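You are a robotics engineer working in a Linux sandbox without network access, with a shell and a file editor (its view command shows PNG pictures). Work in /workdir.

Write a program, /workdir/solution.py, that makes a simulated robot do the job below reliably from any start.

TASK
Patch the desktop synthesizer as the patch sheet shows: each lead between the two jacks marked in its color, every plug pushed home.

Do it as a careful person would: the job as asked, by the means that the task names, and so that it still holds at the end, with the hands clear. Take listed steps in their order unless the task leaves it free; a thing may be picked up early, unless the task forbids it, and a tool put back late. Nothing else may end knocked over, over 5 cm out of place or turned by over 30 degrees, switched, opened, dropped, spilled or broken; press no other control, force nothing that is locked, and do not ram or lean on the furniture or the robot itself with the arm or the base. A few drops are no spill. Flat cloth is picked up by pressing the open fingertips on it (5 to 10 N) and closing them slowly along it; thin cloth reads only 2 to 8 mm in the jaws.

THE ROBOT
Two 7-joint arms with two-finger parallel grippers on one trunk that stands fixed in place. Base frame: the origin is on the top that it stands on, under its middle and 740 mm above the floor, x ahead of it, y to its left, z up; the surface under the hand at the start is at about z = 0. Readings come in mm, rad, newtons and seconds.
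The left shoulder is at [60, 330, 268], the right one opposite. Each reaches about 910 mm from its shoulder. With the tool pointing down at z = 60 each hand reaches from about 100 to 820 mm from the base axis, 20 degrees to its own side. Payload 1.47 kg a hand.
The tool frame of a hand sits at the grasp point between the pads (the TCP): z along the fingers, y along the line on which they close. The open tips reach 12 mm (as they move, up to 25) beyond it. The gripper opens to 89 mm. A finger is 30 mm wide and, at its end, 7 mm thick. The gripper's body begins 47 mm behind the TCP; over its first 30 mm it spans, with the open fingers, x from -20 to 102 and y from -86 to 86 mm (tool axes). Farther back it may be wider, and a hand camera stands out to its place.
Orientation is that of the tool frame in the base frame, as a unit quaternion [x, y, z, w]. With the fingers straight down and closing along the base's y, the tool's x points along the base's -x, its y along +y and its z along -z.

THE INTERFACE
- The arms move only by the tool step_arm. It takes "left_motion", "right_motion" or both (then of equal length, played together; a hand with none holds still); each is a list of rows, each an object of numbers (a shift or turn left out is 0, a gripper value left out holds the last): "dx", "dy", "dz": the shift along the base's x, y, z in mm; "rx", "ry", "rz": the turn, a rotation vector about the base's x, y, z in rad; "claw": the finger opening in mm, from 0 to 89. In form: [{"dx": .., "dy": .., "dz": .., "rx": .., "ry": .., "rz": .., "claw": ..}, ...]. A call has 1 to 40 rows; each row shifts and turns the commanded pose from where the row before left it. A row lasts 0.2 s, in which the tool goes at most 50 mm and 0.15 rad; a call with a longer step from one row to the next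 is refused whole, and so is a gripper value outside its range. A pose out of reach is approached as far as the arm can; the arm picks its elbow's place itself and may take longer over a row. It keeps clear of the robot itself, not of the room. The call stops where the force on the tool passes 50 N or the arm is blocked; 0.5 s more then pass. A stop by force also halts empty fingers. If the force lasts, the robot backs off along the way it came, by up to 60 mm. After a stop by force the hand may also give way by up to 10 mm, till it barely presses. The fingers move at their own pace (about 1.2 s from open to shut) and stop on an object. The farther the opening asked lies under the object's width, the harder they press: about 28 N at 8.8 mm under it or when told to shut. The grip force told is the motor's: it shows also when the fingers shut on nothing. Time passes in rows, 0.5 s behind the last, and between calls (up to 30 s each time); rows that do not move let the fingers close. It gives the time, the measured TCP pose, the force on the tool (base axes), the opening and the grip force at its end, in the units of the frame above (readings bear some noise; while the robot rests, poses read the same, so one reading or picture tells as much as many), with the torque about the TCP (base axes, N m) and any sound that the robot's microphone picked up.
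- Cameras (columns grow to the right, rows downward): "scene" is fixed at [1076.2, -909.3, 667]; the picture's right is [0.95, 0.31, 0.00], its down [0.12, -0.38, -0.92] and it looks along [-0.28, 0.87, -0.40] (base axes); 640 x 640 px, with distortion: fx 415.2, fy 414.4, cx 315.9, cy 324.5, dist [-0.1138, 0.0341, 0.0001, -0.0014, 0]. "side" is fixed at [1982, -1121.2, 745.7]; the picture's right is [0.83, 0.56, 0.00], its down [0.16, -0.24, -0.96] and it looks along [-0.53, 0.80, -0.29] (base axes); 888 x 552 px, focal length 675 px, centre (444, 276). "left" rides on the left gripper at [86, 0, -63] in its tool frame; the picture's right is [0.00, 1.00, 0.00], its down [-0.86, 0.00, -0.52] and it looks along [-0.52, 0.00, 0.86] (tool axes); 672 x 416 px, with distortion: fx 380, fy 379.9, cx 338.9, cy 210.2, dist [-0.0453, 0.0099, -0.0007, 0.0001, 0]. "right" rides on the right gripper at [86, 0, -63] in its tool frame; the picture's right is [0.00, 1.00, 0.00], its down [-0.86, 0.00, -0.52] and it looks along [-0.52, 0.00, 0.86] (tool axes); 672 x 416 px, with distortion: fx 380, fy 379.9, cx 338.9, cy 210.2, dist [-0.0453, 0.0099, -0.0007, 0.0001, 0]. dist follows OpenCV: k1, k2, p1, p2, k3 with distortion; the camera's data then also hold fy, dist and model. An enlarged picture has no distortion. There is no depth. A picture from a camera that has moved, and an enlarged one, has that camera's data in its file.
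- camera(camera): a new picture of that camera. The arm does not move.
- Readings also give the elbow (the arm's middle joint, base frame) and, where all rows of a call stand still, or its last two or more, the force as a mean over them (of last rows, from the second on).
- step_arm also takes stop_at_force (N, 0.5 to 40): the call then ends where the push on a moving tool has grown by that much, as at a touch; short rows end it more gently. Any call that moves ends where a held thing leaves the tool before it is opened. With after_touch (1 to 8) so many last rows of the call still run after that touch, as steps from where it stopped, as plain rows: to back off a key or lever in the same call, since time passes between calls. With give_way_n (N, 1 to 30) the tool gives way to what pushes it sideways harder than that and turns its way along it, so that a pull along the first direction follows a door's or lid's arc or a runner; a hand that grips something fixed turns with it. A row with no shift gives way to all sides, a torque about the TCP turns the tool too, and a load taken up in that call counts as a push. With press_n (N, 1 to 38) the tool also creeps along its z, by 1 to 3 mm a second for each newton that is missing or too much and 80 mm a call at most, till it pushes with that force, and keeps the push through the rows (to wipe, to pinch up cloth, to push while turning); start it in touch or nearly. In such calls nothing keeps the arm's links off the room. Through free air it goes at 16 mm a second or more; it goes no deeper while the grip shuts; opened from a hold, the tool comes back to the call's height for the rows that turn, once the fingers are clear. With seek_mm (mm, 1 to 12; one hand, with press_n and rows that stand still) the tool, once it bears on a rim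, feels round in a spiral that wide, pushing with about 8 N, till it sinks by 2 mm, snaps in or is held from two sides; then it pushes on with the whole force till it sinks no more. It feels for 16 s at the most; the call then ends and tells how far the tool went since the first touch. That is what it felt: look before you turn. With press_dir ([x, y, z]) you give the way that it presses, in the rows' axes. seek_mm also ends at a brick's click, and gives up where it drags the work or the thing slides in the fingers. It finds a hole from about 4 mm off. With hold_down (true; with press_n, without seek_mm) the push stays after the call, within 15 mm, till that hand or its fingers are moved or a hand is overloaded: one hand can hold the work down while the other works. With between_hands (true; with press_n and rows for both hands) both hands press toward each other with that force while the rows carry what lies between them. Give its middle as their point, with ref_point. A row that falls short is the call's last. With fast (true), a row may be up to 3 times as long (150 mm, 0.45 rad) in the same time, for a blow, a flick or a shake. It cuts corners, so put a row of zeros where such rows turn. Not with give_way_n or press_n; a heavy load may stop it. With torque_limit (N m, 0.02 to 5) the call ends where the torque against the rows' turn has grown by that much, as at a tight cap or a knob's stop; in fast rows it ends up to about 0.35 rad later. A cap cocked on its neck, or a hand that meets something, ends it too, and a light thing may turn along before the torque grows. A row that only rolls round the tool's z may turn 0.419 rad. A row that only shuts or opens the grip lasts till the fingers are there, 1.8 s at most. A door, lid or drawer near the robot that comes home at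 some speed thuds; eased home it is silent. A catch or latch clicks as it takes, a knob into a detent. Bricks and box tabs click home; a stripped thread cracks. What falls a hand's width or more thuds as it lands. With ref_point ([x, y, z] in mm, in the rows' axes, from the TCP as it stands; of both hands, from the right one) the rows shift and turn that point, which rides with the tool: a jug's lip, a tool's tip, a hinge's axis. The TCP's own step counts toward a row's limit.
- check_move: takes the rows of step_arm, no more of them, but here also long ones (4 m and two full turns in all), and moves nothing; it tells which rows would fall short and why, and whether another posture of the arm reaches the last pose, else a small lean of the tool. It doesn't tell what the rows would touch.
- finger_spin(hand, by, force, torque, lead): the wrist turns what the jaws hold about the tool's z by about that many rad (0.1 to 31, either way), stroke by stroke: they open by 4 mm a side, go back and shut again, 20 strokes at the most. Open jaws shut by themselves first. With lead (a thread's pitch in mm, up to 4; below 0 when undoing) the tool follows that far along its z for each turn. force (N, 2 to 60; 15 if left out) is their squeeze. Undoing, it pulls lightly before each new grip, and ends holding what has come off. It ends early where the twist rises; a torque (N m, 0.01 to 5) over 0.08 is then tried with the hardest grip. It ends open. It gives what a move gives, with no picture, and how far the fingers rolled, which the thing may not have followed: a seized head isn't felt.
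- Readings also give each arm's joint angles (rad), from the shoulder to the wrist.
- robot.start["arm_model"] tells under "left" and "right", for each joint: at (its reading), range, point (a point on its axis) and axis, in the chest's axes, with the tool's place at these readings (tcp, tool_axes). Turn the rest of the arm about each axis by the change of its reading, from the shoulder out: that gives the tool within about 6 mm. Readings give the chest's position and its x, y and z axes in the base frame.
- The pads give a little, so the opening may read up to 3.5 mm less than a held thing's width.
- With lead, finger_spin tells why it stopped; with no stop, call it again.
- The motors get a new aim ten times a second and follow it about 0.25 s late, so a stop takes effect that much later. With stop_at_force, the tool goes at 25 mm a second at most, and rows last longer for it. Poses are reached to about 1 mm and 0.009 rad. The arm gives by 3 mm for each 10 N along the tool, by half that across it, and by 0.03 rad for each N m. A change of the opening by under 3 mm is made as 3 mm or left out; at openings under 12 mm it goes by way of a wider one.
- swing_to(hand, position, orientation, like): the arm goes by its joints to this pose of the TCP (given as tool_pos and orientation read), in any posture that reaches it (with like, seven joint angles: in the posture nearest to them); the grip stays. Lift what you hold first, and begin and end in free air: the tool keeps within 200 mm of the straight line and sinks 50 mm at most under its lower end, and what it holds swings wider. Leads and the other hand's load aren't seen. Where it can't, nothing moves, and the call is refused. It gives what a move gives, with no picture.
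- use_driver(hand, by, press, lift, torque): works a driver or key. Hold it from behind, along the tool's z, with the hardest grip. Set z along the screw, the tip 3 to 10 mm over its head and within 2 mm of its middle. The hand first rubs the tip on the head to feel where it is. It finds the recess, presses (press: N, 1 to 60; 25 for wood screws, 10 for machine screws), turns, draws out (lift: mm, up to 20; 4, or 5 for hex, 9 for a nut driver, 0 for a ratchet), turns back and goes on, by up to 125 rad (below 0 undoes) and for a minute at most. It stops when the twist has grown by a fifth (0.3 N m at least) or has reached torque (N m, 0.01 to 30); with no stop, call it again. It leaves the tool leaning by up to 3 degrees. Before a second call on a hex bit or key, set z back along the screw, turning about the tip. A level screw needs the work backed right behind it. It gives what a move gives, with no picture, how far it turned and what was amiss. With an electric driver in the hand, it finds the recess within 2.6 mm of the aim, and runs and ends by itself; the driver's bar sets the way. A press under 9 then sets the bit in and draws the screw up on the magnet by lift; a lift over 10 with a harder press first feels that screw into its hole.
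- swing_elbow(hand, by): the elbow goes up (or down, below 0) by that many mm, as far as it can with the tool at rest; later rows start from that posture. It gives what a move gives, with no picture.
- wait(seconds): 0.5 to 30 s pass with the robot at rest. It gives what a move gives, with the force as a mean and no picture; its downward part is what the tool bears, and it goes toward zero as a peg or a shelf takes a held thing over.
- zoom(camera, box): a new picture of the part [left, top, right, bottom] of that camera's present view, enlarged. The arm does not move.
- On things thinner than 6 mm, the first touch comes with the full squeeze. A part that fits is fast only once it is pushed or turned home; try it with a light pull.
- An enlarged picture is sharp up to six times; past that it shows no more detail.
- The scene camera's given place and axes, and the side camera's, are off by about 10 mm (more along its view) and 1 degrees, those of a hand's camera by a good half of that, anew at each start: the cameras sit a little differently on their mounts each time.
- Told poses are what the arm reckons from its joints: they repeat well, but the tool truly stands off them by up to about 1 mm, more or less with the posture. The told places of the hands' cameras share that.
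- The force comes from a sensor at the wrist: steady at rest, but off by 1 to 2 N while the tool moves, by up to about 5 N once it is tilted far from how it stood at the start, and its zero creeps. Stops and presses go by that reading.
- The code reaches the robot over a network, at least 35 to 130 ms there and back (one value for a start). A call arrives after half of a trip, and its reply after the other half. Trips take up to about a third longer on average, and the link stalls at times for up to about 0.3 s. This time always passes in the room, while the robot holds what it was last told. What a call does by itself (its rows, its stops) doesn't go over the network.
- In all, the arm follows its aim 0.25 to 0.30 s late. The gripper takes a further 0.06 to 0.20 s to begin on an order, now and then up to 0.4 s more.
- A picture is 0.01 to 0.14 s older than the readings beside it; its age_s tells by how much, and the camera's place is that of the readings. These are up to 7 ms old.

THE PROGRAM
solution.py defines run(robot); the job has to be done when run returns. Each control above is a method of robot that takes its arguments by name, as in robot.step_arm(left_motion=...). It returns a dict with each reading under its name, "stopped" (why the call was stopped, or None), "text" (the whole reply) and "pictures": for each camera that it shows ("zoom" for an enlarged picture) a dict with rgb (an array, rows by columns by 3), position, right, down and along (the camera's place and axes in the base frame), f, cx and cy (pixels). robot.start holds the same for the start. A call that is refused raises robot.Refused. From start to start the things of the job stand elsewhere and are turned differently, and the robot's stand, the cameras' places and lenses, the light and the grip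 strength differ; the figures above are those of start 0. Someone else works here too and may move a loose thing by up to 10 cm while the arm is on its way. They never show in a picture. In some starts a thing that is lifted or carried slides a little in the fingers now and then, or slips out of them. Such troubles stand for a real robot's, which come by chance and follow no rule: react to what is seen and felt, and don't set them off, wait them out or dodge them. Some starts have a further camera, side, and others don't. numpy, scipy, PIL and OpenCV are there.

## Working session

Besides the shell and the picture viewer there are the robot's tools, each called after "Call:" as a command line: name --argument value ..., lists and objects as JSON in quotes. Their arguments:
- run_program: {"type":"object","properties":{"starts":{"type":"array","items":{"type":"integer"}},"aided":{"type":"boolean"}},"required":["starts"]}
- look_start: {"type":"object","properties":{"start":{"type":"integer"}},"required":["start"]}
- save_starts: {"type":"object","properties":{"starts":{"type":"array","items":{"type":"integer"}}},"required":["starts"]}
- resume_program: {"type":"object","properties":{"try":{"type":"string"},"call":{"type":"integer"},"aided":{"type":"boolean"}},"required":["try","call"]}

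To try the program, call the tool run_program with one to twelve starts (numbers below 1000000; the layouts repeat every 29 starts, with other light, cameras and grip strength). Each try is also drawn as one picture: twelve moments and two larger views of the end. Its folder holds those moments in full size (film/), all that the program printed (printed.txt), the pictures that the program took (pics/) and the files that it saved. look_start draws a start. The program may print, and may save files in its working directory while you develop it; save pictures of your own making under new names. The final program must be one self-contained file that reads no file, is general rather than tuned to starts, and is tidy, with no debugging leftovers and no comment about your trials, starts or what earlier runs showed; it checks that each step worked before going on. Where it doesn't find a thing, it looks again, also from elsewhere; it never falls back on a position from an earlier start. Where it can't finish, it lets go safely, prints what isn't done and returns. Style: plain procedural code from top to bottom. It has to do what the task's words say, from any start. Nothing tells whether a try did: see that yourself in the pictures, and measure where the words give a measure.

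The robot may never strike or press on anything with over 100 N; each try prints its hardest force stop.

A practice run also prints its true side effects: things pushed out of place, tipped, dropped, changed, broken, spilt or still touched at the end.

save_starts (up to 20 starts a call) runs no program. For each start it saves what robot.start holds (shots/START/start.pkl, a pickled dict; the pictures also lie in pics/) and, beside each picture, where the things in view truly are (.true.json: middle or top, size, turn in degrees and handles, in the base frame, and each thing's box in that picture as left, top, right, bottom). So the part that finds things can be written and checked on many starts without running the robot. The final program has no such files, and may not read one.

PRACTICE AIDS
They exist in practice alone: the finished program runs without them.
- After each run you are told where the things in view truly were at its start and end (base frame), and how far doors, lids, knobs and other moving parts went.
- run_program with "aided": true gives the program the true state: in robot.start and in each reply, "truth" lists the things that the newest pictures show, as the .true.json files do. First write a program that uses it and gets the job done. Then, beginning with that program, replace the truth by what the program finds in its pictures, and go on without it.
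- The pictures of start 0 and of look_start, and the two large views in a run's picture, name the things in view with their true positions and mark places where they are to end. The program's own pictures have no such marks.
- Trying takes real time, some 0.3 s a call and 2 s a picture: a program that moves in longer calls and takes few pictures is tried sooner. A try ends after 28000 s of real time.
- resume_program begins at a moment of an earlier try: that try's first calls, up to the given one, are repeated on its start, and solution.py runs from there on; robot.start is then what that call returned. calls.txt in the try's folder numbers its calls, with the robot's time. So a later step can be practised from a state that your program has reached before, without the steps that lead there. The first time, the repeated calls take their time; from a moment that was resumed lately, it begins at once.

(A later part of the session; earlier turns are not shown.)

```bash
cd /workdir && wc -l src/* && cat src/a_head.py src/b_arm.py src/c_move.py
```

```text
  135 src/a_head.py
  153 src/b_arm.py
  133 src/c_move.py
   86 src/d_cam.py
  114 src/e_synth.py
   74 src/f_sheet.py
   94 src/g_survey.py
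  175 src/h_plug.py
  425 src/i_plan.py
  217 src/j_handle.py
  178 src/k_run.py
    9 src/setup_dev.py
 1793 total
"""Patch the desktop synthesizer as its patch sheet shows.

Lengths are in mm.  The synthesizer's frame has u along the modules and v toward its back.
"""
from collections import namedtuple
from types import SimpleNamespace

import cv2
import numpy as np
from scipy.optimize import least_squares, linear_sum_assignment
from scipy.spatial.transform import Rotation

HANDS = ("left", "right")
UP = np.array([0.0, 0.0, 1.0])

# The synthesizer: eight modules side by side, with their jacks as (name, u, v).
MODULES = [("CLOCK", "HALF", None, "OUT"), ("STEPS", "CLOCK", "GATE", "PITCH"),
           ("VOICE", "PITCH", "PULSE", "RAMP"), ("SHAPER", "GATE", None, "OUT"),
           ("FILTER", "IN", "SWEEP", "OUT"), ("AMP", "IN", "LEVEL", "OUT"),
           ("WOBBLE", "RATE", None, "OUT"), ("DELAY", "IN", None, "OUT")]
MODULE_RGB = np.array([(215, 210, 205), (30, 30, 32), (205, 170, 100), (215, 210, 205),
                       (135, 30, 30), (30, 30, 32), (30, 110, 120), (160, 180, 200)], float)
JACK_SLOTS = [(module, row) for module in range(8) for row in range(3) if MODULES[module][row + 1]]
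JACK_NAMES = [MODULES[module][0] + " " + MODULES[module][row + 1] for module, row in JACK_SLOTS]
JACKS = np.array([(-200 + 54 * module + 22 * (row == 1), 8 - 32 * row, 0) for module, row in JACK_SLOTS], float)
SYNTH_HALF = np.array([225.0, 80.0])
PANEL_HEIGHT = 50.0
KNOB_V, KNOB_RADIUS, KNOB_HEIGHT = 41.0, 7.5, 12.0  # two on each module, 13 mm from its middle

# The sheet on its easel, and where on its face the panel is drawn.
SHEET_HALF_WIDTH, SHEET_DEPTH, SHEET_HEIGHT = 210.0, 156.0, 265.0
SHEET_LEAN = np.radians(60)
DRAWING_SCALE, DRAWING_MIDDLE = 0.921, 211.0

# The colours of dots and leads, as shares of the paper's white.
COLOURS = dict(red=(0.75, 0.13, 0.07), orange=(0.95, 0.49, 0.06), yellow=(0.98, 0.87, 0.07),
               green=(0.18, 0.70, 0.24), blue=(0.14, 0.38, 0.90), purple=(0.48, 0.20, 0.72),
               pink=(0.95, 0.49, 0.72), white=(1.0, 1.0, 1.0))
UNMARKED = (0.13, 0.12, 0.10)
BACKGROUNDS = [(0.79, 0.67, 0.50), (0.79, 0.62, 0.38), (0.18, 0.18, 0.19), (0.1, 0.1, 0.1)]  # wood, its shade, felt, black

# A lead: a cable between two plugs.  A plug's point is where it is gripped, its axis points to its tip.
CABLE_LENGTH = 250.0
BARREL_RADIUS, PIN_RADIUS, PIN_LENGTH, POINT_TO_TIP, POINT_TO_CABLE = 5.5, 1.75, 14.0, 27.0, 22.0
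LOOSE_END_REACH, LOOSE_END_DIP = 215.0, np.radians(17)  # how the other plug lies when one is seated
HANGS_BEHIND, HANGS_BELOW = 65.0, 285.0  # where its tip hangs from the fingertips

# Points of the tool, and a held plug's tilt from the fingers' way: as picked (each with a cost), and once it stands.
FINGERTIPS, PINCH, PINCH_TO_TIP = np.array([0.0, 0.0, 25.0]), np.array([-11.0, 0.0, 22.0]), 32.0
GRIP_TILTS, UPRIGHT_TILT = ((np.radians(55), 0.0), (np.radians(68), 0.6)), np.radians(20)
ROLLS = (0.0, 0.3, -0.3, 0.6, -0.6)  # of a grip round the plug
JACK_YAWS = np.radians(np.arange(0, 360, 20))
HOPELESS = 8.0

# An arm as capsules (link, from, to, radius), for the right arm upright, from its shoulder.
ARM_CAPSULES = [
    (0, (0, 0, -268), (0, 0, -240), 62), (0, (0, 0, -215), (0, 0, -110), 52), (1, (0, 0, -75), (0, 0, -35), 50),
    (1, (0, -18, 0), (0, 70, 0), 52), (2, (0, 72, 35), (0, 72, 100), 54), (2, (0, 35, 107), (0, -10, 115), 52),
    (3, (0, 0, 155), (0, 0, 200), 48), (3, (17, 0, 231), (35, 0, 262), 48), (3, (52, 25, 293), (52, -70, 293), 48),
    (4, (33, -78, 318), (-25, -78, 395), 46), (4, (-25, -39, 402), (-25, 0, 410), 46),
    (5, (-25, 0, 445), (-25, 0, 510), 45), (5, (-25, -35, 540), (-25, -70, 590), 38),
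    (6, (-25, -65, 635), (-25, 35, 635), 42), (6, (-63, 0, 635), (-101, 0, 615), 42),
    (6, (-101, 0, 650), (-101, 0, 730), 44)]
# A nearly shut gripper with its camera, as spheres (x, y, z, radius) in the tool frame.
FINGER_SPHERES = [(x, y, z, 7.5) for x in (-7.5, 7.5) for y in (-11, 11) for z in (16, 3, -10)]
FINGER_SPHERES += [(x, y, 22, 1.5) for x in (-12.5, 12.5) for y in (-16.5, 16.5)]
GRIPPER_SPHERES = [(0, -18, -28, 17), (0, 18, -28, 17), (0, -22, -64, 26), (0, 22, -64, 26), (0, -18, -95, 32),
                   (0, 18, -95, 32), (0, 0, -130, 44), (-44, 0, -98, 26), (89, 0, -79, 22), (60, 0, -102, 13)]
MAST_SPHERES = [(0, 0, 30, 48)] + [(-105 * k / 22, 0, 35 * k, 26) for k in range(2, 22)] + [(-105, 0, 770, 65)]
LINK_MARGIN, GRIPPER_MARGIN = 14.0, 4.0
CLUTTER_HEIGHT = 98.0
ARCH_HEIGHT, HOVER_HEIGHT = 190.0, 215.0
PARKED = np.array([0.8, -0.1, -1.7, 1.7, 0.1, 1.44, 0.0])  # high up and out to the arm's own side

SEARCH_PLACES = [(-300, -70), (300, -70), (0, -170), (0, 0), (-300, -280), (300, -280), (-450, 60), (450, 60)]  # u, v
READY_OPENING = 24.0

Station = namedtuple("Station", "place yaw lean roll", defaults=[0.0, 0.0])  # the fingertips and the tool's angles
S = SimpleNamespace()  # what the program knows so far


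class Setback(Exception):
    """A step did not work."""


# ---------------------------------------------------------------- geometry

def unit(v):
    return v / (np.linalg.norm(v, axis=-1, keepdims=True) + 1e-12)


def turn(vector):
    return Rotation.from_rotvec(vector).as_matrix()


def heading(yaw):
    return np.stack([np.cos(yaw), np.sin(yaw), np.zeros_like(yaw, float)], -1)


def yaw_of(v):
    return np.arctan2(v[..., 1], v[..., 0])


def wrap(angle):
    return (angle + np.pi) % (2 * np.pi) - np.pi


def frame(origin, yaw):
    return SimpleNamespace(origin=np.array(origin, float), yaw=yaw, axes=turn(UP * yaw))


def to_base(f, points):
    return np.asarray(points, float) @ f.axes.T + f.origin


def to_frame(f, points):
    return (np.asarray(points, float) - f.origin) @ f.axes


def tool_axes(yaw, lean, roll=0.0):
    """Fingers down, camera toward yaw; a positive lean points the fingers toward the camera's side."""
    return Rotation.from_euler("ZXY", [yaw, roll, -lean]).as_matrix() * [1, -1, -1]


def between(start, end, step=20.0, step_angle=0.08):
    """Poses (position, axes) in even steps from start (left out) to end."""
    shift = end[0] - start[0]
    spin = Rotation.from_matrix(end[1] @ start[1].T).as_rotvec()
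    n = int(max(1, np.ceil(np.linalg.norm(shift) / step), np.ceil(np.linalg.norm(spin) / step_angle)))
    return [(start[0] + shift * k / n, turn(spin * k / n) @ start[1]) for k in range(1, n + 1)]


def shifted(pose, shift):
    return pose[0] + shift, pose[1]


# ---------------------------------------------------------------- arm model

def make_arm(start, hand):
    """The arm's joint axes and its covering spheres, for all joints at zero."""
    model = start["arm_model"][hand]
    chest_axes, chest = np.array(start["chest axes"], float), np.array(start["chest position"], float)
    arm = SimpleNamespace(hand=hand, limits=np.array(model["range"]),
                          points=np.array(model["point"]) @ chest_axes + chest,
                          axes=unit(np.array(model["axis"]) @ chest_axes))
    turns, shifts = link_frames(arm, -np.array(model["at"]))
    turns, shifts = turns[0], shifts[0]
    arm.points = np.einsum("kij,kj->ki", turns[:7], arm.points) + shifts[:7]
    arm.axes = np.einsum("kij,kj->ki", turns[:7], arm.axes)
    arm.tcp = turns[7] @ (np.array(model["tcp"]) @ chest_axes + chest) + shifts[7]
    arm.tool = Rotation.from_matrix(turns[7] @ (np.array(model["tool_axes"]) @ chest_axes).T).as_matrix()
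    mirror = np.array([1, 1 if hand == "right" else -1, 1])
    spheres = []
    for link, a, b, radius in ARM_CAPSULES:
        count = int(np.ceil(np.linalg.norm(np.subtract(b, a)) / 40)) + 1
        margin = LINK_MARGIN if link > 2 else GRIPPER_MARGIN
        spheres += [(link, *(arm.points[0] + mirror * p), radius, margin) for p in np.linspace(a, b, count)]
    for group, margin in ((GRIPPER_SPHERES, GRIPPER_MARGIN), (FINGER_SPHERES, 0)):
        spheres += [(7, *(arm.tcp + arm.tool @ s[:3]), s[3], margin) for s in group]
    spheres = np.array(spheres)
    arm.link, arm.centres = spheres[:, 0].astype(int), spheres[:, 1:4]
    arm.radius, arm.padded = spheres[:, 4], spheres[:, 4] + spheres[:, 5]
    arm.moving = (arm.link > 1) | (np.linalg.norm((arm.centres - arm.points[0])[:, :2], axis=1) > 30)
    return arm


def link_frames(arm, q):
    """Turns and shifts of the base and the seven links, for each row of joint angles."""
    q = np.atleast_2d(q)
    cross = np.cross(np.eye(3), arm.axes[:, None])
    joint = (np.eye(3) + np.sin(q)[..., None, None] * cross + (1 - np.cos(q))[..., None, None] * (cross @ cross))
    turns, shifts = np.empty((len(q), 8, 3, 3)), np.zeros((len(q), 8, 3))
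    turns[:, 0] = np.eye(3)
    for k in range(7):
        turns[:, k + 1] = turns[:, k] @ joint[:, k]
        shifts[:, k + 1] = shifts[:, k] + (turns[:, k] - turns[:, k + 1]) @ arm.points[k]
    return turns, shifts


def tool_pose(arm, q):
    turns, shifts = link_frames(arm, q)
    return turns[0, 7] @ arm.tcp + shifts[0, 7], turns[0, 7] @ arm.tool


def solve_joints(arm, q, pose, rounds):
    """Least joint motion from each row of q to the pose; also tells which rows got there."""
    q = np.array(np.atleast_2d(q), float)
    for left in range(rounds, -1, -1):
        turns, shifts = link_frames(arm, q)
        tcp = turns[:, 7] @ arm.tcp + shifts[:, 7]
        spin = Rotation.from_matrix(pose[1] @ (turns[:, 7] @ arm.tool).transpose(0, 2, 1)).as_rotvec()
        error = np.c_[(pose[0] - tcp) / 300, spin]
        if left == 0 or np.abs(error).max() < 1e-3:
            return q, np.abs(error).max(1) < 4e-3
        axes = np.einsum("nkij,kj->nki", turns[:, :7], arm.axes)
        points = np.einsum("nkij,kj->nki", turns[:, :7], arm.points) + shifts[:, :7]
        jacobian = np.concatenate([np.cross(axes, tcp[:, None] - points) / 300, axes], 2)
        gram = jacobian.transpose(0, 2, 1) @ jacobian + 1e-4 * np.eye(6)
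        step = (jacobian @ np.linalg.solve(gram, error[..., None]))[..., 0]
        step *= np.minimum(1, 0.35 / (np.abs(step).max(1, keepdims=True) + 1e-9))
        q = np.clip(q + step, arm.limits[:, 0], arm.limits[:, 1])


def sphere_centres(arm, q):
    turns, shifts = link_frames(arm, q)
    return np.einsum("nkij,kj->nki", turns[:, arm.link], arm.centres) + shifts[:, arm.link]


def pair_distances(a, b):
    squares = (a ** 2).sum(-1)[..., :, None] + (b ** 2).sum(-1)[..., None, :] - 2 * a @ np.swapaxes(b, -1, -2)
    return np.sqrt(np.maximum(squares, 0))


def box_distance(points, low, high):
    outside = np.maximum(np.array(low) - points, points - np.array(high))
    return np.linalg.norm(np.maximum(outside, 0), axis=-1) + np.minimum(outside.max(-1), 0)


def sheet_distance(points):
    p = to_frame(S.sheet, points)
    face = p[..., 2] * np.cos(SHEET_LEAN) - p[..., 1] * np.sin(SHEET_LEAN)
    return np.maximum(face, box_distance(p, (-SHEET_HALF_WIDTH, -4, -50),
                                         (SHEET_HALF_WIDTH, SHEET_DEPTH, SHEET_HEIGHT))) - 6


def room_at(points):
    """Distance from points to the nearest thing that stands on the table."""
    posts = np.array(MAST_SPHERES, float)
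    room = (pair_distances(points, posts[:, :3]) - posts[:, 3]).min(-1)
    if S.synth is not None:
        p = to_frame(S.synth, points)
        room = np.minimum(room, box_distance(p, (*-SYNTH_HALF, -99), (*SYNTH_HALF, 0)))
        from_middle = np.abs(p[..., 0] + 189 - 54 * np.clip((p[..., 0] + 216) // 54, 0, 7))
        from_knob = np.hypot(from_middle - 13, p[..., 1] - KNOB_V) - KNOB_RADIUS
        room = np.minimum(room, np.maximum(from_knob, p[..., 2] - KNOB_HEIGHT) - 2.5)
        for jack in S.seated:
            room = np.minimum(room, box_distance(p, JACKS[jack], JACKS[jack] + 32 * UP) - 6.5)
    return room if S.sheet is None else np.minimum(room, sheet_distance(points))


def clearance(arm, q, other=None, floor=0.0):
    """Room left round the arm in each posture, with the other arm as it stands or in the posture given."""
    centres = sphere_centres(arm, q)[:, arm.moving]
    link, radius = arm.link[arm.moving], arm.radius[arm.moving]
    lowest = np.select([link == 7, link > 2], [floor, max(floor, CLUTTER_HEIGHT)], 0)
    room = np.minimum(centres[..., 2] - lowest, room_at(centres))
    other_arm = S.arms[other_hand(arm.hand)]
    others = sphere_centres(other_arm, joints(other_arm.hand) if other is None else other)[0]
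    room = np.minimum(room, (pair_distances(centres, others) - other_arm.radius - 10).min(-1))
    far = link >= 5
    column = pair_distances(centres[:, far], arm.centres[~arm.moving]) - arm.radius[~arm.moving]
    room[:, far] = np.minimum(room[:, far], column.min(-1) - 8)
    for outer, inner in ((far, link <= 2), (link == 7, (link == 3) | (link == 4))):
        own = pair_distances(centres[:, outer], centres[:, inner]) - radius[inner]
        room[:, outer] = np.minimum(room[:, outer], own.min(-1) - 8)
    return (room - arm.padded[arm.moving]).min(1)


def limit_margin(arm, q):
    return np.minimum(q - arm.limits[:, 0], arm.limits[:, 1] - q).min(-1)


def first_guesses(arm, positions, count):
    """Postures to start solving from: count different ones for each run of positions."""
    seeds = np.random.default_rng(0).uniform([-1.3, -0.6, -1.3, 0.9, -0.8, 0.5, 0], [1.3, 1.0, 1.3, 2.7, 0.8, 2.0, 0], (count, 7))
    seeds[:, 6] = np.linspace(-2.6, 2.6, count)
    seeds = np.tile(seeds, (len(positions) // count, 1))
    seeds[:, 0] += yaw_of(positions - arm.points[0]) * np.sign(arm.axes[0, 2])
    return seeds


def postures(arm, pose, other=None, floor=0.0, count=48):
    """Clear, elbow-up postures that reach the pose, the roomiest first."""
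    q, reached = solve_joints(arm, first_guesses(arm, np.tile(pose[0], (count, 1)), count), pose, 30)
    q = q[reached & (limit_margin(arm, q) > 0.12) & (q[:, 5] > 0.2)]
    if len(q):
        q = q[clearance(arm, q, other, floor) > 0]
    return q[np.argsort(awkwardness(arm, q))] if len(q) else q


def awkwardness(arm, q):
    """Grows as the elbow hangs, the shoulder turns to the front, or a joint nears a limit or a singular pose."""
    turns, shifts = link_frames(arm, q)
    elbow = turns[:, 3] @ arm.points[3] + shifts[:, 3]
    return (np.maximum(0, 0.7 - limit_margin(arm, q)) * 2 + (560 - elbow[:, 2]) / 300
            + np.maximum(0, 0.6 - np.abs(q[:, 5])) * 2 + 0.1 * q[:, 4] ** 2 + 0.03 * q[:, 2] ** 2
            + np.maximum(0, 0.3 - q[:, 0]) * 0.5)


# ---------------------------------------------------------------- moving

def other_hand(hand):
    return HANDS[hand == "left"]


def joints(hand):
    return np.array(S.reading[hand + "_joint angles"], float)


def pose_now(hand):
    return (np.array(S.reading[hand + "_tool_pos"], float),
            Rotation.from_quat(S.reading[hand + "_orientation"]).as_matrix())


def force_now(hand):
    return np.array(S.reading[hand + "_wrist_force"], float)


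def command(name, **arguments):
    S.reading = getattr(S.robot, name)(**arguments)
    return S.reading


def step_rows(hand, rows, **options):
    """Play rows; tells why they were stopped, or None."""
    for first in range(0, len(rows), 40):
        if command("step_arm", **{hand + "_motion": rows[first:first + 40]}, **options)["stopped"]:
            return S.reading["stopped"]
    return None


def set_grip(hand, opening):
    step_rows(hand, [{"claw": float(opening)}])


def glide(hand, poses, step=25.0, **options):
    """Move the tool along straight lines through the poses; tells why it was stopped, or None."""
    path = [pose_now(hand)]
    for pose in poses:
        path += between(path[-1], pose, step, min(0.12, step / 150))
    rows = []
    for a, b in zip(path, path[1:]):
        values = np.r_[b[0] - a[0], Rotation.from_matrix(b[1] @ a[1].T).as_rotvec()]
        rows.append(dict(zip(("dx", "dy", "dz", "rx", "ry", "rz"), values.tolist())))
    return step_rows(hand, rows, **options)


def find_route(arm, start, goal, floor, seed):
    """Joint postures from start to goal with clear straight moves between them (two random trees)."""
    ends = clearance(arm, [start, goal], floor=floor)
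    least = min(0.0, ends.min() - 3)

    def clear(a, b):
        count = int(np.abs(b - a).max() / 0.04) + 2
        return clearance(arm, np.linspace(a, b, count), floor=floor).min() >= least

    if clear(start, goal):
        return [goal]
    random = np.random.default_rng(seed)
    low = np.maximum(np.minimum(start, goal) - 1.0, arm.limits[:, 0] + 0.1)
    high = np.minimum(np.maximum(start, goal) + 1.0, arm.limits[:, 1] - 0.1)
    trees = [[[start]], [[goal]]]
    for attempt in range(500):
        grown, met = trees[attempt % 2], trees[1 - attempt % 2]
        aim = random.uniform(low, high)
        branch = min(grown, key=lambda b: np.linalg.norm(b[-1] - aim))
        node = branch[-1] + (aim - branch[-1]) * min(1, 0.7 / np.linalg.norm(aim - branch[-1]))
        if not clear(branch[-1], node):
            continue
        grown.append(branch + [node])
        facing = min(met, key=lambda b: np.linalg.norm(b[-1] - node))
        if clear(node, facing[-1]):
            route = (grown[-1] + facing[::-1])[::1 - 2 * (attempt % 2)]
            short, at = [], 0
            while at < len(route) - 1:
                at = next(k for k in range(len(route) - 1, at, -1) if k == at + 1 or clear(route[at], route[k]))
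                short.append(route[at])
            return short
    return None


def swing(hand, goal, halvings=2):
    """One straight move of the joints, in pieces short enough for swing_to."""
    arm, start = S.arms[hand], joints(hand)
    pieces = int(np.ceil((np.abs(goal - start) / [0.35, 0.28, 0.4, 0.35, 0.5, 0.4, 0.7]).max()))
    for q in np.linspace(start, goal, pieces + 1)[1:]:
        position, axes = tool_pose(arm, q)
        try:
            command("swing_to", hand=hand, position=position.tolist(),
                    orientation=Rotation.from_matrix(axes).as_quat().tolist(), like=q.tolist())
        except S.robot.Refused as refusal:
            note("refused", refusal, joints(hand), q)
            if halvings == 0:
                glide(hand, [(position, axes)])
            else:
                swing(hand, (joints(hand) + q) / 2, halvings - 1)
                swing(hand, q, halvings - 1)
        if S.reading["stopped"]:
            raise Setback("a swing was stopped: " + S.reading["stopped"])


def travel(hand, goal, floor=None):
    """Take the empty hand through free air to a posture."""
    for seed in range(3):
        route = find_route(S.arms[hand], joints(hand), goal, floor or S.free_height, seed)
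        if route is None:
            continue
        try:
            for q in route:
                swing(hand, q)
            if np.abs(joints(hand) - goal).max() < 0.35:
                return
        except Setback as setback:
            print("Trying another way:", setback)
    raise Setback("no free way for the %s arm" % hand)


def travel_to_pose(hand, pose, floor=None):
    """Take the empty hand to a pose in a comfortable posture near its present one; tells whether there is one."""
    arm = S.arms[hand]
    options = postures(arm, pose, floor=floor or S.free_height)
    if len(options):
        cost = awkwardness(arm, options) + 0.25 * np.linalg.norm(options - joints(hand), axis=1)
        travel(hand, options[cost.argmin()], floor)
    return len(options) > 0


def park(hand):
    if np.abs(joints(hand) - PARKED).max() > 0.35:
        travel(hand, PARKED)
```

```bash
cd /workdir && cat src/i_plan.py
```

```text
# ---------------------------------------------------------------- planning a plug's way
#
# A plug is picked up lying, and so sits aslant in the fingers.  Its tip is set into the jack's mouth and the hand
# goes on over the jack, which stands the plug up.

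def station_pose(station):
    axes = tool_axes(*station[1:])
    return station.place - axes @ FINGERTIPS, axes


def holding(point, place, axes):
    """The station that has this point of the tool at that place."""
    yaw, roll, pitch = Rotation.from_matrix(axes * [1, -1, -1]).as_euler("ZXY")
    return Station(place + axes @ (FINGERTIPS - point), yaw, -pitch, roll)


def station_now(hand):
    return holding(np.zeros(3), *pose_now(hand))


def raised(station, height):
    return station._replace(place=np.r_[station.place[:2], height])


def lifted(station, by):
    return raised(station, station.place[2] + by)


def foot_of(hand):
    return S.arms[hand].points[0] * [1, 1, 0]


def wrist_turn(hand, station):
    return wrap(station.yaw - yaw_of(station.place - foot_of(hand)))


def way_through(hand, stations):
    """Stations in short steps; the way goes round the arm's foot and keeps the wrist off its stop."""
    foot, way = foot_of(hand), []
    for a, b in zip(stations, stations[1:]):
        first, last = (np.array([wrist_turn(hand, s), s.lean, s.roll, min(260, np.linalg.norm((s.place - foot)[:2]))])
                       for s in (a, b))
        steps = int(np.ceil(max(np.linalg.norm(b.place - a.place) / 40, *np.abs(last - first)[:3] / [0.25, 0.15, 0.15], 1)))
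        for share in np.arange(1, steps + 1) / steps:
            wrist, lean, roll, radius = first + (last - first) * share
            out = a.place + (b.place - a.place) * share - foot
            out[:2] *= max(1, radius / np.linalg.norm(out[:2]))
            way.append(Station(foot + out, yaw_of(out) + wrist, lean, roll))
    return way


def strain_at(hand, stations, count=12):
    """The least awkwardness with which the arm takes each station; infinite where it cannot."""
    arm = S.arms[hand]
    positions, axes = (np.repeat(part, count, 0) for part in zip(*map(station_pose, stations)))
    q, good = solve_joints(arm, first_guesses(arm, positions, count), (positions, axes), 22)
    strain = np.full(len(q), np.inf)
    for rows in np.array_split(np.flatnonzero(good & (limit_margin(arm, q) > 0.14)), len(q) // 400 + 1):
        if len(rows):
            strain[rows] = np.where(clearance(arm, q[rows], PARKED) > 0, awkwardness(arm, q[rows]), np.inf)
    return strain.reshape(-1, count).min(1)


def follow(hand, tracks, stations):
    """Let the arm follow stations from each (first posture, present posture, worst awkwardness) that can."""
    first, q, worst = tracks
    arm = S.arms[hand]
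    for station in stations:
        if len(q):
            q, reached = solve_joints(arm, q, station_pose(station), 5)
            good = reached & (limit_margin(arm, q) > 0.14) & (clearance(arm, q, PARKED) > 0)
            first, q, worst = first[good], q[good], np.maximum(worst, awkwardness(arm, q))[good]
    return first, q, worst


def present_track(hand):
    q = joints(hand)[None]
    return q, q, np.zeros(1)


def first_tracks(hand, pick, standing):
    """Postures over the plug, unlike each other, followed down to it; or only the present one."""
    over = raised(pick, HOVER_HEIGHT)
    if standing:
        return follow(hand, present_track(hand), way_through(hand, [station_now(hand), over, pick]))
    starts = []
    for q in postures(S.arms[hand], station_pose(over), PARKED, ARCH_HEIGHT, 72) if gripper_fits(pick) else []:
        if all(np.abs(q - other).max() > 0.25 for other in starts):
            starts.append(q)
    starts = np.array(starts[:14]).reshape(-1, 7)
    return follow(hand, (starts, starts, np.zeros(len(starts))), way_through(hand, [over, pick]))


def gripper_spheres(station):
    position, axes = station_pose(station)
    spheres = np.array(FINGER_SPHERES + GRIPPER_SPHERES, float)
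    return spheres[:, :3] @ axes.T + position, spheres[:, 3]


def gripper_fits(station):
    centres, radii = gripper_spheres(station)
    return (np.minimum(room_at(centres), centres[:, 2]) > radii).all()


def dip_of(plug):
    return np.arcsin(-plug.axis[2])


def seating_grips(plug, rolls):
    """The pads take only a short piece of the barrel, with their rear corner, so that it can turn."""
    place, dip = plug.point - (PINCH_TO_TIP - POINT_TO_TIP) * plug.axis, dip_of(plug)
    leans = {max(-0.1, np.pi / 2 - tilt - dip): cost for tilt, cost in GRIP_TILTS[::-1]}
    return [SimpleNamespace(plug=plug, tilt=np.pi / 2 - dip - lean, cost=cost + 1.5 * abs(roll),
                            pick=holding(PINCH, place, turn(roll * plug.axis) @ tool_axes(yaw_of(plug.axis), lean)))
            for lean, cost in leans.items() if lean < 0.75 for roll in rolls]


def moving_grips(plug, rolls):
    """Grips that serve only to lay the plug elsewhere."""
    return [SimpleNamespace(plug=plug, tilt=np.pi / 2 - flip, cost=abs(lean) + 1.5 * abs(roll),
                            pick=holding(np.array([-22 * lean, 0, 19 + 6 * abs(lean) + 3 * abs(roll)]), plug.point,
                                         turn(roll * plug.axis) @ tool_axes(yaw_of(plug.axis) + flip, lean)))
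            for flip in (0, np.pi) for lean in (0, 0.4, -0.4) for roll in rolls]


def takings(grips, standing):
    """The grips that a hand can reach, each with that hand and its tracks."""
    found = [SimpleNamespace(**vars(grip), hand=hand, tracks=first_tracks(hand, grip.pick, standing))
             for hand in ([standing] if standing else HANDS) for grip in grips]
    return [taking for taking in found if len(taking.tracks[0])]


def jack_station(jack, yaw, back, height):
    """The pinch so far before the jack and so high over it."""
    place = to_base(S.synth, JACKS[jack] + UP * height) - back * heading(yaw)
    return holding(PINCH, place, tool_axes(yaw, -UPRIGHT_TILT))


def seating_stations(jack, yaw):
    """Looking at the jack, with the tip in its mouth, and with the plug at home."""
    return [jack_station(jack, yaw, back, height) for back, height in ((19, 40), (21, 22), (0, PINCH_TO_TIP - PIN_LENGTH))]


def seated_jack(colour):
    return next((jack for jack in S.patch[colour] if jack in S.seated), None)


def arch_points():
    """Points along the cables that rise from the seated plugs."""
    points, angle = [np.array([[0, 0, -999.0]])], np.linspace(0, np.pi, 13)[:, None]
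    for colour in set(S.seated.values()):
        ends = JACKS[[jack for jack in S.seated if S.seated[jack] == colour]]
        height = 0.45 * np.sqrt(max(CABLE_LENGTH ** 2 - (np.ptp(ends, axis=0) ** 2).sum(), 0)) if len(ends) == 2 else 30
        points.append(ends[0] + (ends[-1] - ends[0]) * (1 - np.cos(angle)) / 2 + UP * (35 + height * np.sin(angle)))
    return to_base(S.synth, np.concatenate(points))


def brushing(station, arches):
    """How much the gripper would push into the cables; the camera, which can hook them, counts most."""
    centres, radii = gripper_spheres(station)
    depth = radii + 15 - pair_distances(centres, arches).min(1)
    return np.maximum(depth, 0) @ [4 if sphere[0] > 50 else 1 for sphere in FINGER_SPHERES + GRIPPER_SPHERES] / 150


def hidden(station, jack, arches):
    """How near the seated plugs and their cables come to the camera's line of sight to the jack."""
    position, axes = station_pose(station)
    sight = np.linspace(position + axes @ CAMERA_IN_TOOL, to_base(S.synth, JACKS[jack]), 20)
    things = np.concatenate([arches] + [to_base(S.synth, JACKS[[j]] + [[0, 0, 8], [0, 0, 22]]) for j in S.seated])
    return max(0, 18 - pair_distances(sight, things).min()) / 6


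def winding(hand, stations, other_end):
    """The cable leaves the fingers away from the camera: the cost of its going round them at the last station."""
    cost, before = 0, None
    for station in stations:
        wrist, toward = wrist_turn(hand, station), yaw_of(other_end - station.place)
        yaw = yaw_of(station.place - foot_of(hand)) + wrist
        if before is None:
            angle = wrap(yaw + np.pi - toward)
        else:
            angle = angle + yaw - before[0] - wrap(toward - before[1])
            cost = 0.1 * np.abs(yaw - before[0])
        before = yaw, toward
    cost = cost + np.where(np.abs(wrist) > 3.05, np.inf, 0) + 0.25 * angle ** 2 * (len(stations) == 1)
    return cost + np.interp(np.abs(angle), (0, 1.9, 2.6, 3.3, 6.5), (0, 0.25, 1, 3.5, 7))


def remembered(key, work):
    """Work a thing out only once for each state of the panel."""
    key = key, frozenset(S.seated), tuple(np.round(S.synth.origin / 15))
    if key not in S.memory:
        S.memory[key] = work()
    return S.memory[key]


def seating_costs(hand, jack, other_end, pick=None):
    """What speaks against each yaw at the jack, and the arm's strain; the pick is given if the other end is seated."""
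    def at_the_jack():
        stations, arches = [seating_stations(jack, yaw) for yaw in S.synth.yaw + JACK_YAWS], arch_points()
        return (strain_at(hand, [station for three in stations for station in three[1:]]).reshape(-1, 2).max(1),
                np.array([brushing(home, arches) + hidden(first, jack, arches) for first, _, home in stations]))

    strain, cost = remembered((hand, "jack", jack), at_the_jack)
    last = Station(to_base(S.synth, JACKS[jack]), S.synth.yaw + JACK_YAWS)
    return cost + winding(hand, [last] if pick is None else [pick, last], other_end), strain


def feet_distance(points):
    return pair_distances(np.atleast_2d(points)[:, :2], np.array([foot_of(hand)[:2] for hand in HANDS])).min()


def table_margin(place):
    """How far the place lies within that part of the table on which things were seen."""
    return cv2.pointPolygonTest(S.table, place[:2], True)


def crowding(points, colour):
    """Grows as the points near the other leads that lie about."""
    others = [np.linspace(p[0].point, p[-1].point, 20) for c, p in S.lying.items() if c != colour and p]
    nearest = min([pair_distances(np.atleast_2d(points), line).min() for line in others], default=70)
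    return max(0, 70 - nearest) / 30


def lying_plug(place, yaw, dip=LOOSE_END_DIP):
    return SimpleNamespace(point=place, axis=np.cos(dip) * heading(yaw) - np.sin(dip) * UP, score=0)


def touchdown_of(plug):
    """Where a hanging plug's tip is set down, so that it is drawn a little before it lies like this."""
    return plug.point + (POINT_TO_TIP + 8) * heading(yaw_of(plug.axis)) - 9 * UP


def resting_places(jack, colour):
    """Where the loose plug may lie, on the table or the panel, while the other sits in the jack: (cost, plug)."""
    hole, arches, places = to_base(S.synth, JACKS[jack]), arch_points(), []
    others = arches[np.linalg.norm((arches - hole)[:, :2], axis=1) > 5, :2]
    spots = [JACKS[jack] + LOOSE_END_REACH * heading(angle) for angle in np.radians(np.arange(0, 360, 10))]
    spots = [spot - PANEL_HEIGHT * UP for spot in spots if spot[1] < SYNTH_HALF[1]]
    spots += [np.array([JACKS[jack, 0] + way * LOOSE_END_REACH, -30, 0]) for way in (-1, 1)]
    for spot in spots:
        place = to_base(S.synth, spot + 9 * UP)
        plug = lying_plug(place, yaw_of(place - hole))
        if spot[2] == 0:
            shades = MODULE_RGB[np.clip((spot[0] + [196, 216, 236]) // 54, 0, 7).astype(int)]
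            free, cost = abs(spot[0]) < 175, 0.8 + 0.8 * np.mean(unit(shades) @ unit(np.array(COLOURS[colour])) > 0.97)
            cost += 2 * (colour == "white")
        else:
            both = np.array([place, touchdown_of(plug)])
            room, margin = room_at(both).min(), table_margin(both[1])
            free = room > 35 and feet_distance(both) > 105 and margin > 0
            cost = max(0, 35 - margin) / 30 + max(0, 65 - room) / 30
        gaps = pair_distances(np.linspace(hole, place, 8)[2:, :2], others).min(1, initial=999)
        if free and gaps[-1] > 70:
            places.append((cost + crowding(place, colour) + max(0, 35 - gaps.min()) / 20, plug))
    return places


def scattered_cost(plug, jack, anchor):
    """About what it would cost to seat the plug in the jack, however it comes to lie round about there."""
    yaw, costs = yaw_of(plug.axis), []
    for shift, twist in (((0, 0), 0), ((5, 20), 0.3), ((-15, -20), -0.3)):
        grips = seating_grips(lying_plug(plug.point + turn(UP * yaw)[:, :2] @ shift, yaw + twist), ROLLS[:3])
        costs.append(HOPELESS)
        for hand in HANDS:
            for grip, strain in zip(grips, strain_at(hand, [grip.pick for grip in grips], 8)):
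                if strain < np.inf:
                    cost, later = seating_costs(hand, jack, anchor, grip.pick)
                    costs[-1] = min(costs[-1], grip.cost + (cost + np.maximum(strain, later)).min())
    return np.mean(costs)


def loose_ends(colour, jack):
    """How the far plug could lie while the other sits in the jack: (cost till it is seated too, plug)."""
    def work():
        places, ends = resting_places(jack, colour), []
        seated, S.seated = S.seated, {**S.seated, jack: colour}
        second = next(j for j in S.patch[colour] if j != jack)
        for cost, plug in places:
            rough = scattered_cost(plug, second, to_base(S.synth, JACKS[jack]))
            plan = best_seating(colour, [plug], None, 30) if rough < HOPELESS else None
            ends.append((cost + (rough + (plan.cost if plan else 1.5 * HOPELESS)) / 2, plug))
        S.seated = seated
        return ends

    return remembered(("ends", jack), work)


def carry_legs(pick, last, touchdown, arches, hanging_height):
    """From the pick to the last station, over the cables between; a lead that hangs free is laid down on the way."""
    first = pick.place if touchdown is None else touchdown + HANGS_BEHIND * heading(last.yaw)
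    line = np.linspace(first, last.place, 12)[:12 if touchdown is None else 9]
    near = pair_distances(arches[:, :2], line[:, :2]).min(1) < 35
    height = np.clip(arches[near, 2].max(initial=0) + 35, 135, 225)
    start, end = [pick, lifted(pick, 30)], [raised(Station(last.place, last.yaw), height), last]
    if touchdown is None:
        return [start + [raised(pick, max(height, pick.place[2] + 55))] + end]
    over = raised(Station(first, last.yaw), max(hanging_height, first[2] + HANGS_BELOW + 30))
    drawn = raised(Station(first + 0.35 * (last.place - first), last.yaw), max(first[2] + HANGS_BELOW - 35, height))
    return [start + [raised(Station(pick.place - 60 * heading(pick.yaw), pick.yaw), hanging_height), over, raised(over, first[2] + HANGS_BELOW + 30)],
            [raised(over, first[2] + HANGS_BELOW + 30), raised(over, first[2] + HANGS_BELOW), drawn] + end]


def hanging_clear(way, arches, flip):
    """Whether a lead that hangs from the fingers passes everything on the level part of the way."""
    top = max(s.place[2] for s in way)
    points = np.array([s.place - HANGS_BEHIND * heading(s.yaw + flip) - UP * drop for s in way if s.place[2] > top - 1
                       for drop in (60, 130, 200, 255)])
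    return min(room_at(points).min() - 25, feet_distance(points) - 90, pair_distances(points, arches).min() - 45) > 0


def try_legs(taking, make_legs, after, hanging):
    """A plan for the legs made for the least height at which a hanging lead passes everything, or None."""
    hand, arches = taking.hand, arch_points()
    flip = np.pi * (taking.plug.axis @ heading(taking.pick.yaw) < 0)
    for height in (345, 400, 470):
        legs = [way_through(hand, stations) for stations in make_legs(height)]
        if not hanging or hanging_clear(legs[0], arches, flip):
            first, _, worst = follow(hand, taking.tracks, sum(legs, []) + way_through(hand, after))
            if len(first):
                return SimpleNamespace(taking=taking, legs=legs, cost=worst.min(), posture=first[worst.argmin()], jack=None)
            break
    return None


def seating_choices(colour, options):
    """Every way to seat a plug, as (hoped cost, cost without strain, taking, jack, the far plug, yaw)."""
    anchor, choices = seated_jack(colour), []
    if anchor is None:
        ends = [(jack, *end) for jack in S.patch[colour] for end in loose_ends(colour, jack)]
    else:
        ends = [(jack, 0, lying_plug(to_base(S.synth, JACKS[anchor]), 0)) for jack in S.patch[colour] if jack != anchor]
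    for taking in options:
        switch = 0.3 * (np.abs(joints(other_hand(taking.hand)) - PARKED).max() > 0.35)
        for jack, end_cost, far in ends:
            cost, strain = seating_costs(taking.hand, jack, far.point, None if anchor is None else taking.pick)
            cost = cost + end_cost + switch + taking.cost
            hope = cost + np.maximum(strain, taking.tracks[2].min())
            choices += [(hope[k], cost[k], taking, jack, far, S.synth.yaw + JACK_YAWS[k]) for k in np.flatnonzero(hope < np.inf)]
    return sorted(choices, key=lambda choice: choice[0])


def plan_seating(colour, options, patience):
    """The best plan found to seat a plug after one of these takings, or None."""
    arches, hanging, best, tried = arch_points(), seated_jack(colour) is None, None, []
    for hope, cost, taking, jack, far, yaw in seating_choices(colour, options) if options else []:
        if len(tried) > patience or best and (hope > best.cost - 0.1 or len(tried) > 40):
            break
        if tried.count((id(taking), jack, yaw)) < 3:
            tried.append((id(taking), jack, yaw))
            seating, touchdown = seating_stations(jack, yaw), touchdown_of(far) if hanging else None
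            plan = try_legs(taking, lambda height: carry_legs(taking.pick, seating[0], touchdown, arches, height),
                            seating + [raised(seating[-1], HOVER_HEIGHT)], hanging)
            if plan and (best is None or cost + plan.cost < best.cost):
                best = plan
                best.cost, best.jack, best.yaw, best.laid = cost + plan.cost, jack, yaw, [far] * hanging
    return best


def best_seating(colour, plugs, standing, patience):
    """Rolled grips are tried only where the straight ones give no easy plan."""
    plans = []
    for rolls in (ROLLS[:1], ROLLS[1:3], ROLLS[3:]):
        if not any(plan and plan.cost < 1.5 + 4 * abs(rolls[0]) for plan in plans):
            grips = [grip for plug in plugs for grip in seating_grips(plug, rolls)]
            plans.append(plan_seating(colour, takings(grips, standing), patience))
    return min(filter(None, plans), key=lambda plan: plan.cost, default=None)


def laying_places(colour):
    """How to lay a lead down for a better pick: (cost, its loose plugs, the held one first)."""
    if seated_jack(colour) is not None:
        return [(cost, [plug]) for cost, plug in loose_ends(colour, seated_jack(colour))]
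    lines = [np.linspace(far, far + (CABLE_LENGTH + 2 * POINT_TO_CABLE) * heading(S.synth.yaw + angle), 12)
             for u in range(-180, 181, 60) for v in (-135, -170, -205) for angle in np.radians([0, 20, -20, 180, 160, 200])
             for far in [to_base(S.synth, [u, v, BARREL_RADIUS - PANEL_HEIGHT])]]
    pairs = [(crowding(line, colour), [lying_plug(a, yaw_of(a - b), 0) for a, b in (line[[-1, 0]], line[[0, -1]])])
             for line in lines if room_at(line).min() > 25 and feet_distance(line) > 90 and table_margin(line[-1]) > 10]
    picks = [seating_grips(plug, ROLLS[:1])[0].pick for _, pair in pairs for plug in pair]
    strains = np.min([strain_at(hand, picks) for hand in HANDS], 0).reshape(-1, 2).min(1) if picks else []
    return [(min(strain, HOPELESS) + 0.3 * cost, pair) for strain, (cost, pair) in zip(strains, pairs)]


def laying_legs(taking, down, laid, height):
    """From the pick to the station at which the plug is let go; a free lead is drawn out from its far plug."""
    pick = taking.pick
    if len(laid) == 1:
        height = max(115, pick.place[2] + 60)
        return [[pick, raised(pick, height), raised(down, height), lifted(down, 25)]]
    drawn = [down._replace(place=laid[1].point + reach * laid[0].axis + z * UP) for reach, z in
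             ((40, height), (40, HANGS_BELOW + 30), (40, HANGS_BELOW), (165, 185), (262, 75))]
    return [[pick, raised(pick, height), *drawn[:2]], [*drawn[1:], lifted(down, 25)]]


def plan_laying(colour, options):
    """The best plan found to lay the lead down, after one of these takings, where it can be picked up well; or None."""
    best, places = None, laying_places(colour) if options else []
    before = S.laid_at[colour] + [plug.point for plug in S.lying[colour]]
    choices = [(cost + taking.cost + 2 * sum(np.linalg.norm(laid[0].point - old) < 45 for old in before), taking, laid)
               for cost, laid in places for taking in options]
    for cost, taking, laid in sorted(choices, key=lambda choice: choice[0] + choice[1].tracks[2].min())[:200]:
        if best and cost + taking.tracks[2].min() > best.cost - 0.1:
            break
        old, new = (tool_axes(yaw_of(plug.axis), -dip_of(plug)) for plug in (taking.plug, laid[0]))
        position, axes = station_pose(taking.pick)
        down = holding((taking.plug.point - position) @ axes, laid[0].point + 7 * UP, new @ old.T @ axes)
        plan = try_legs(taking, lambda height: laying_legs(taking, down, laid, height),
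                        [lifted(down, 25), down, raised(down, HOVER_HEIGHT)], len(laid) > 1) if gripper_fits(down) else None
        if plan and (best is None or cost + plan.cost < best.cost):
            best = plan
            best.cost, best.laid = cost + plan.cost, laid
    return best


def choose_plan(colour, plugs, standing=None):
    """Seat a plug if that is easy enough, else lay the lead down better; the more often it was moved, the less picky."""
    seating = best_seating(colour, plugs, standing, 250)
    if seating and (seating.cost < 6 + 2 * len(S.laid_at[colour]) or seated_jack(colour) is None):
        return seating
    for rolls in (ROLLS[:1], ROLLS[1:]):
        laying = plan_laying(colour, takings([g for plug in plugs for g in moving_grips(plug, rolls)], standing))
        if laying:
            return laying if seating is None or laying.cost < seating.cost - 1 else seating
    return seating
```

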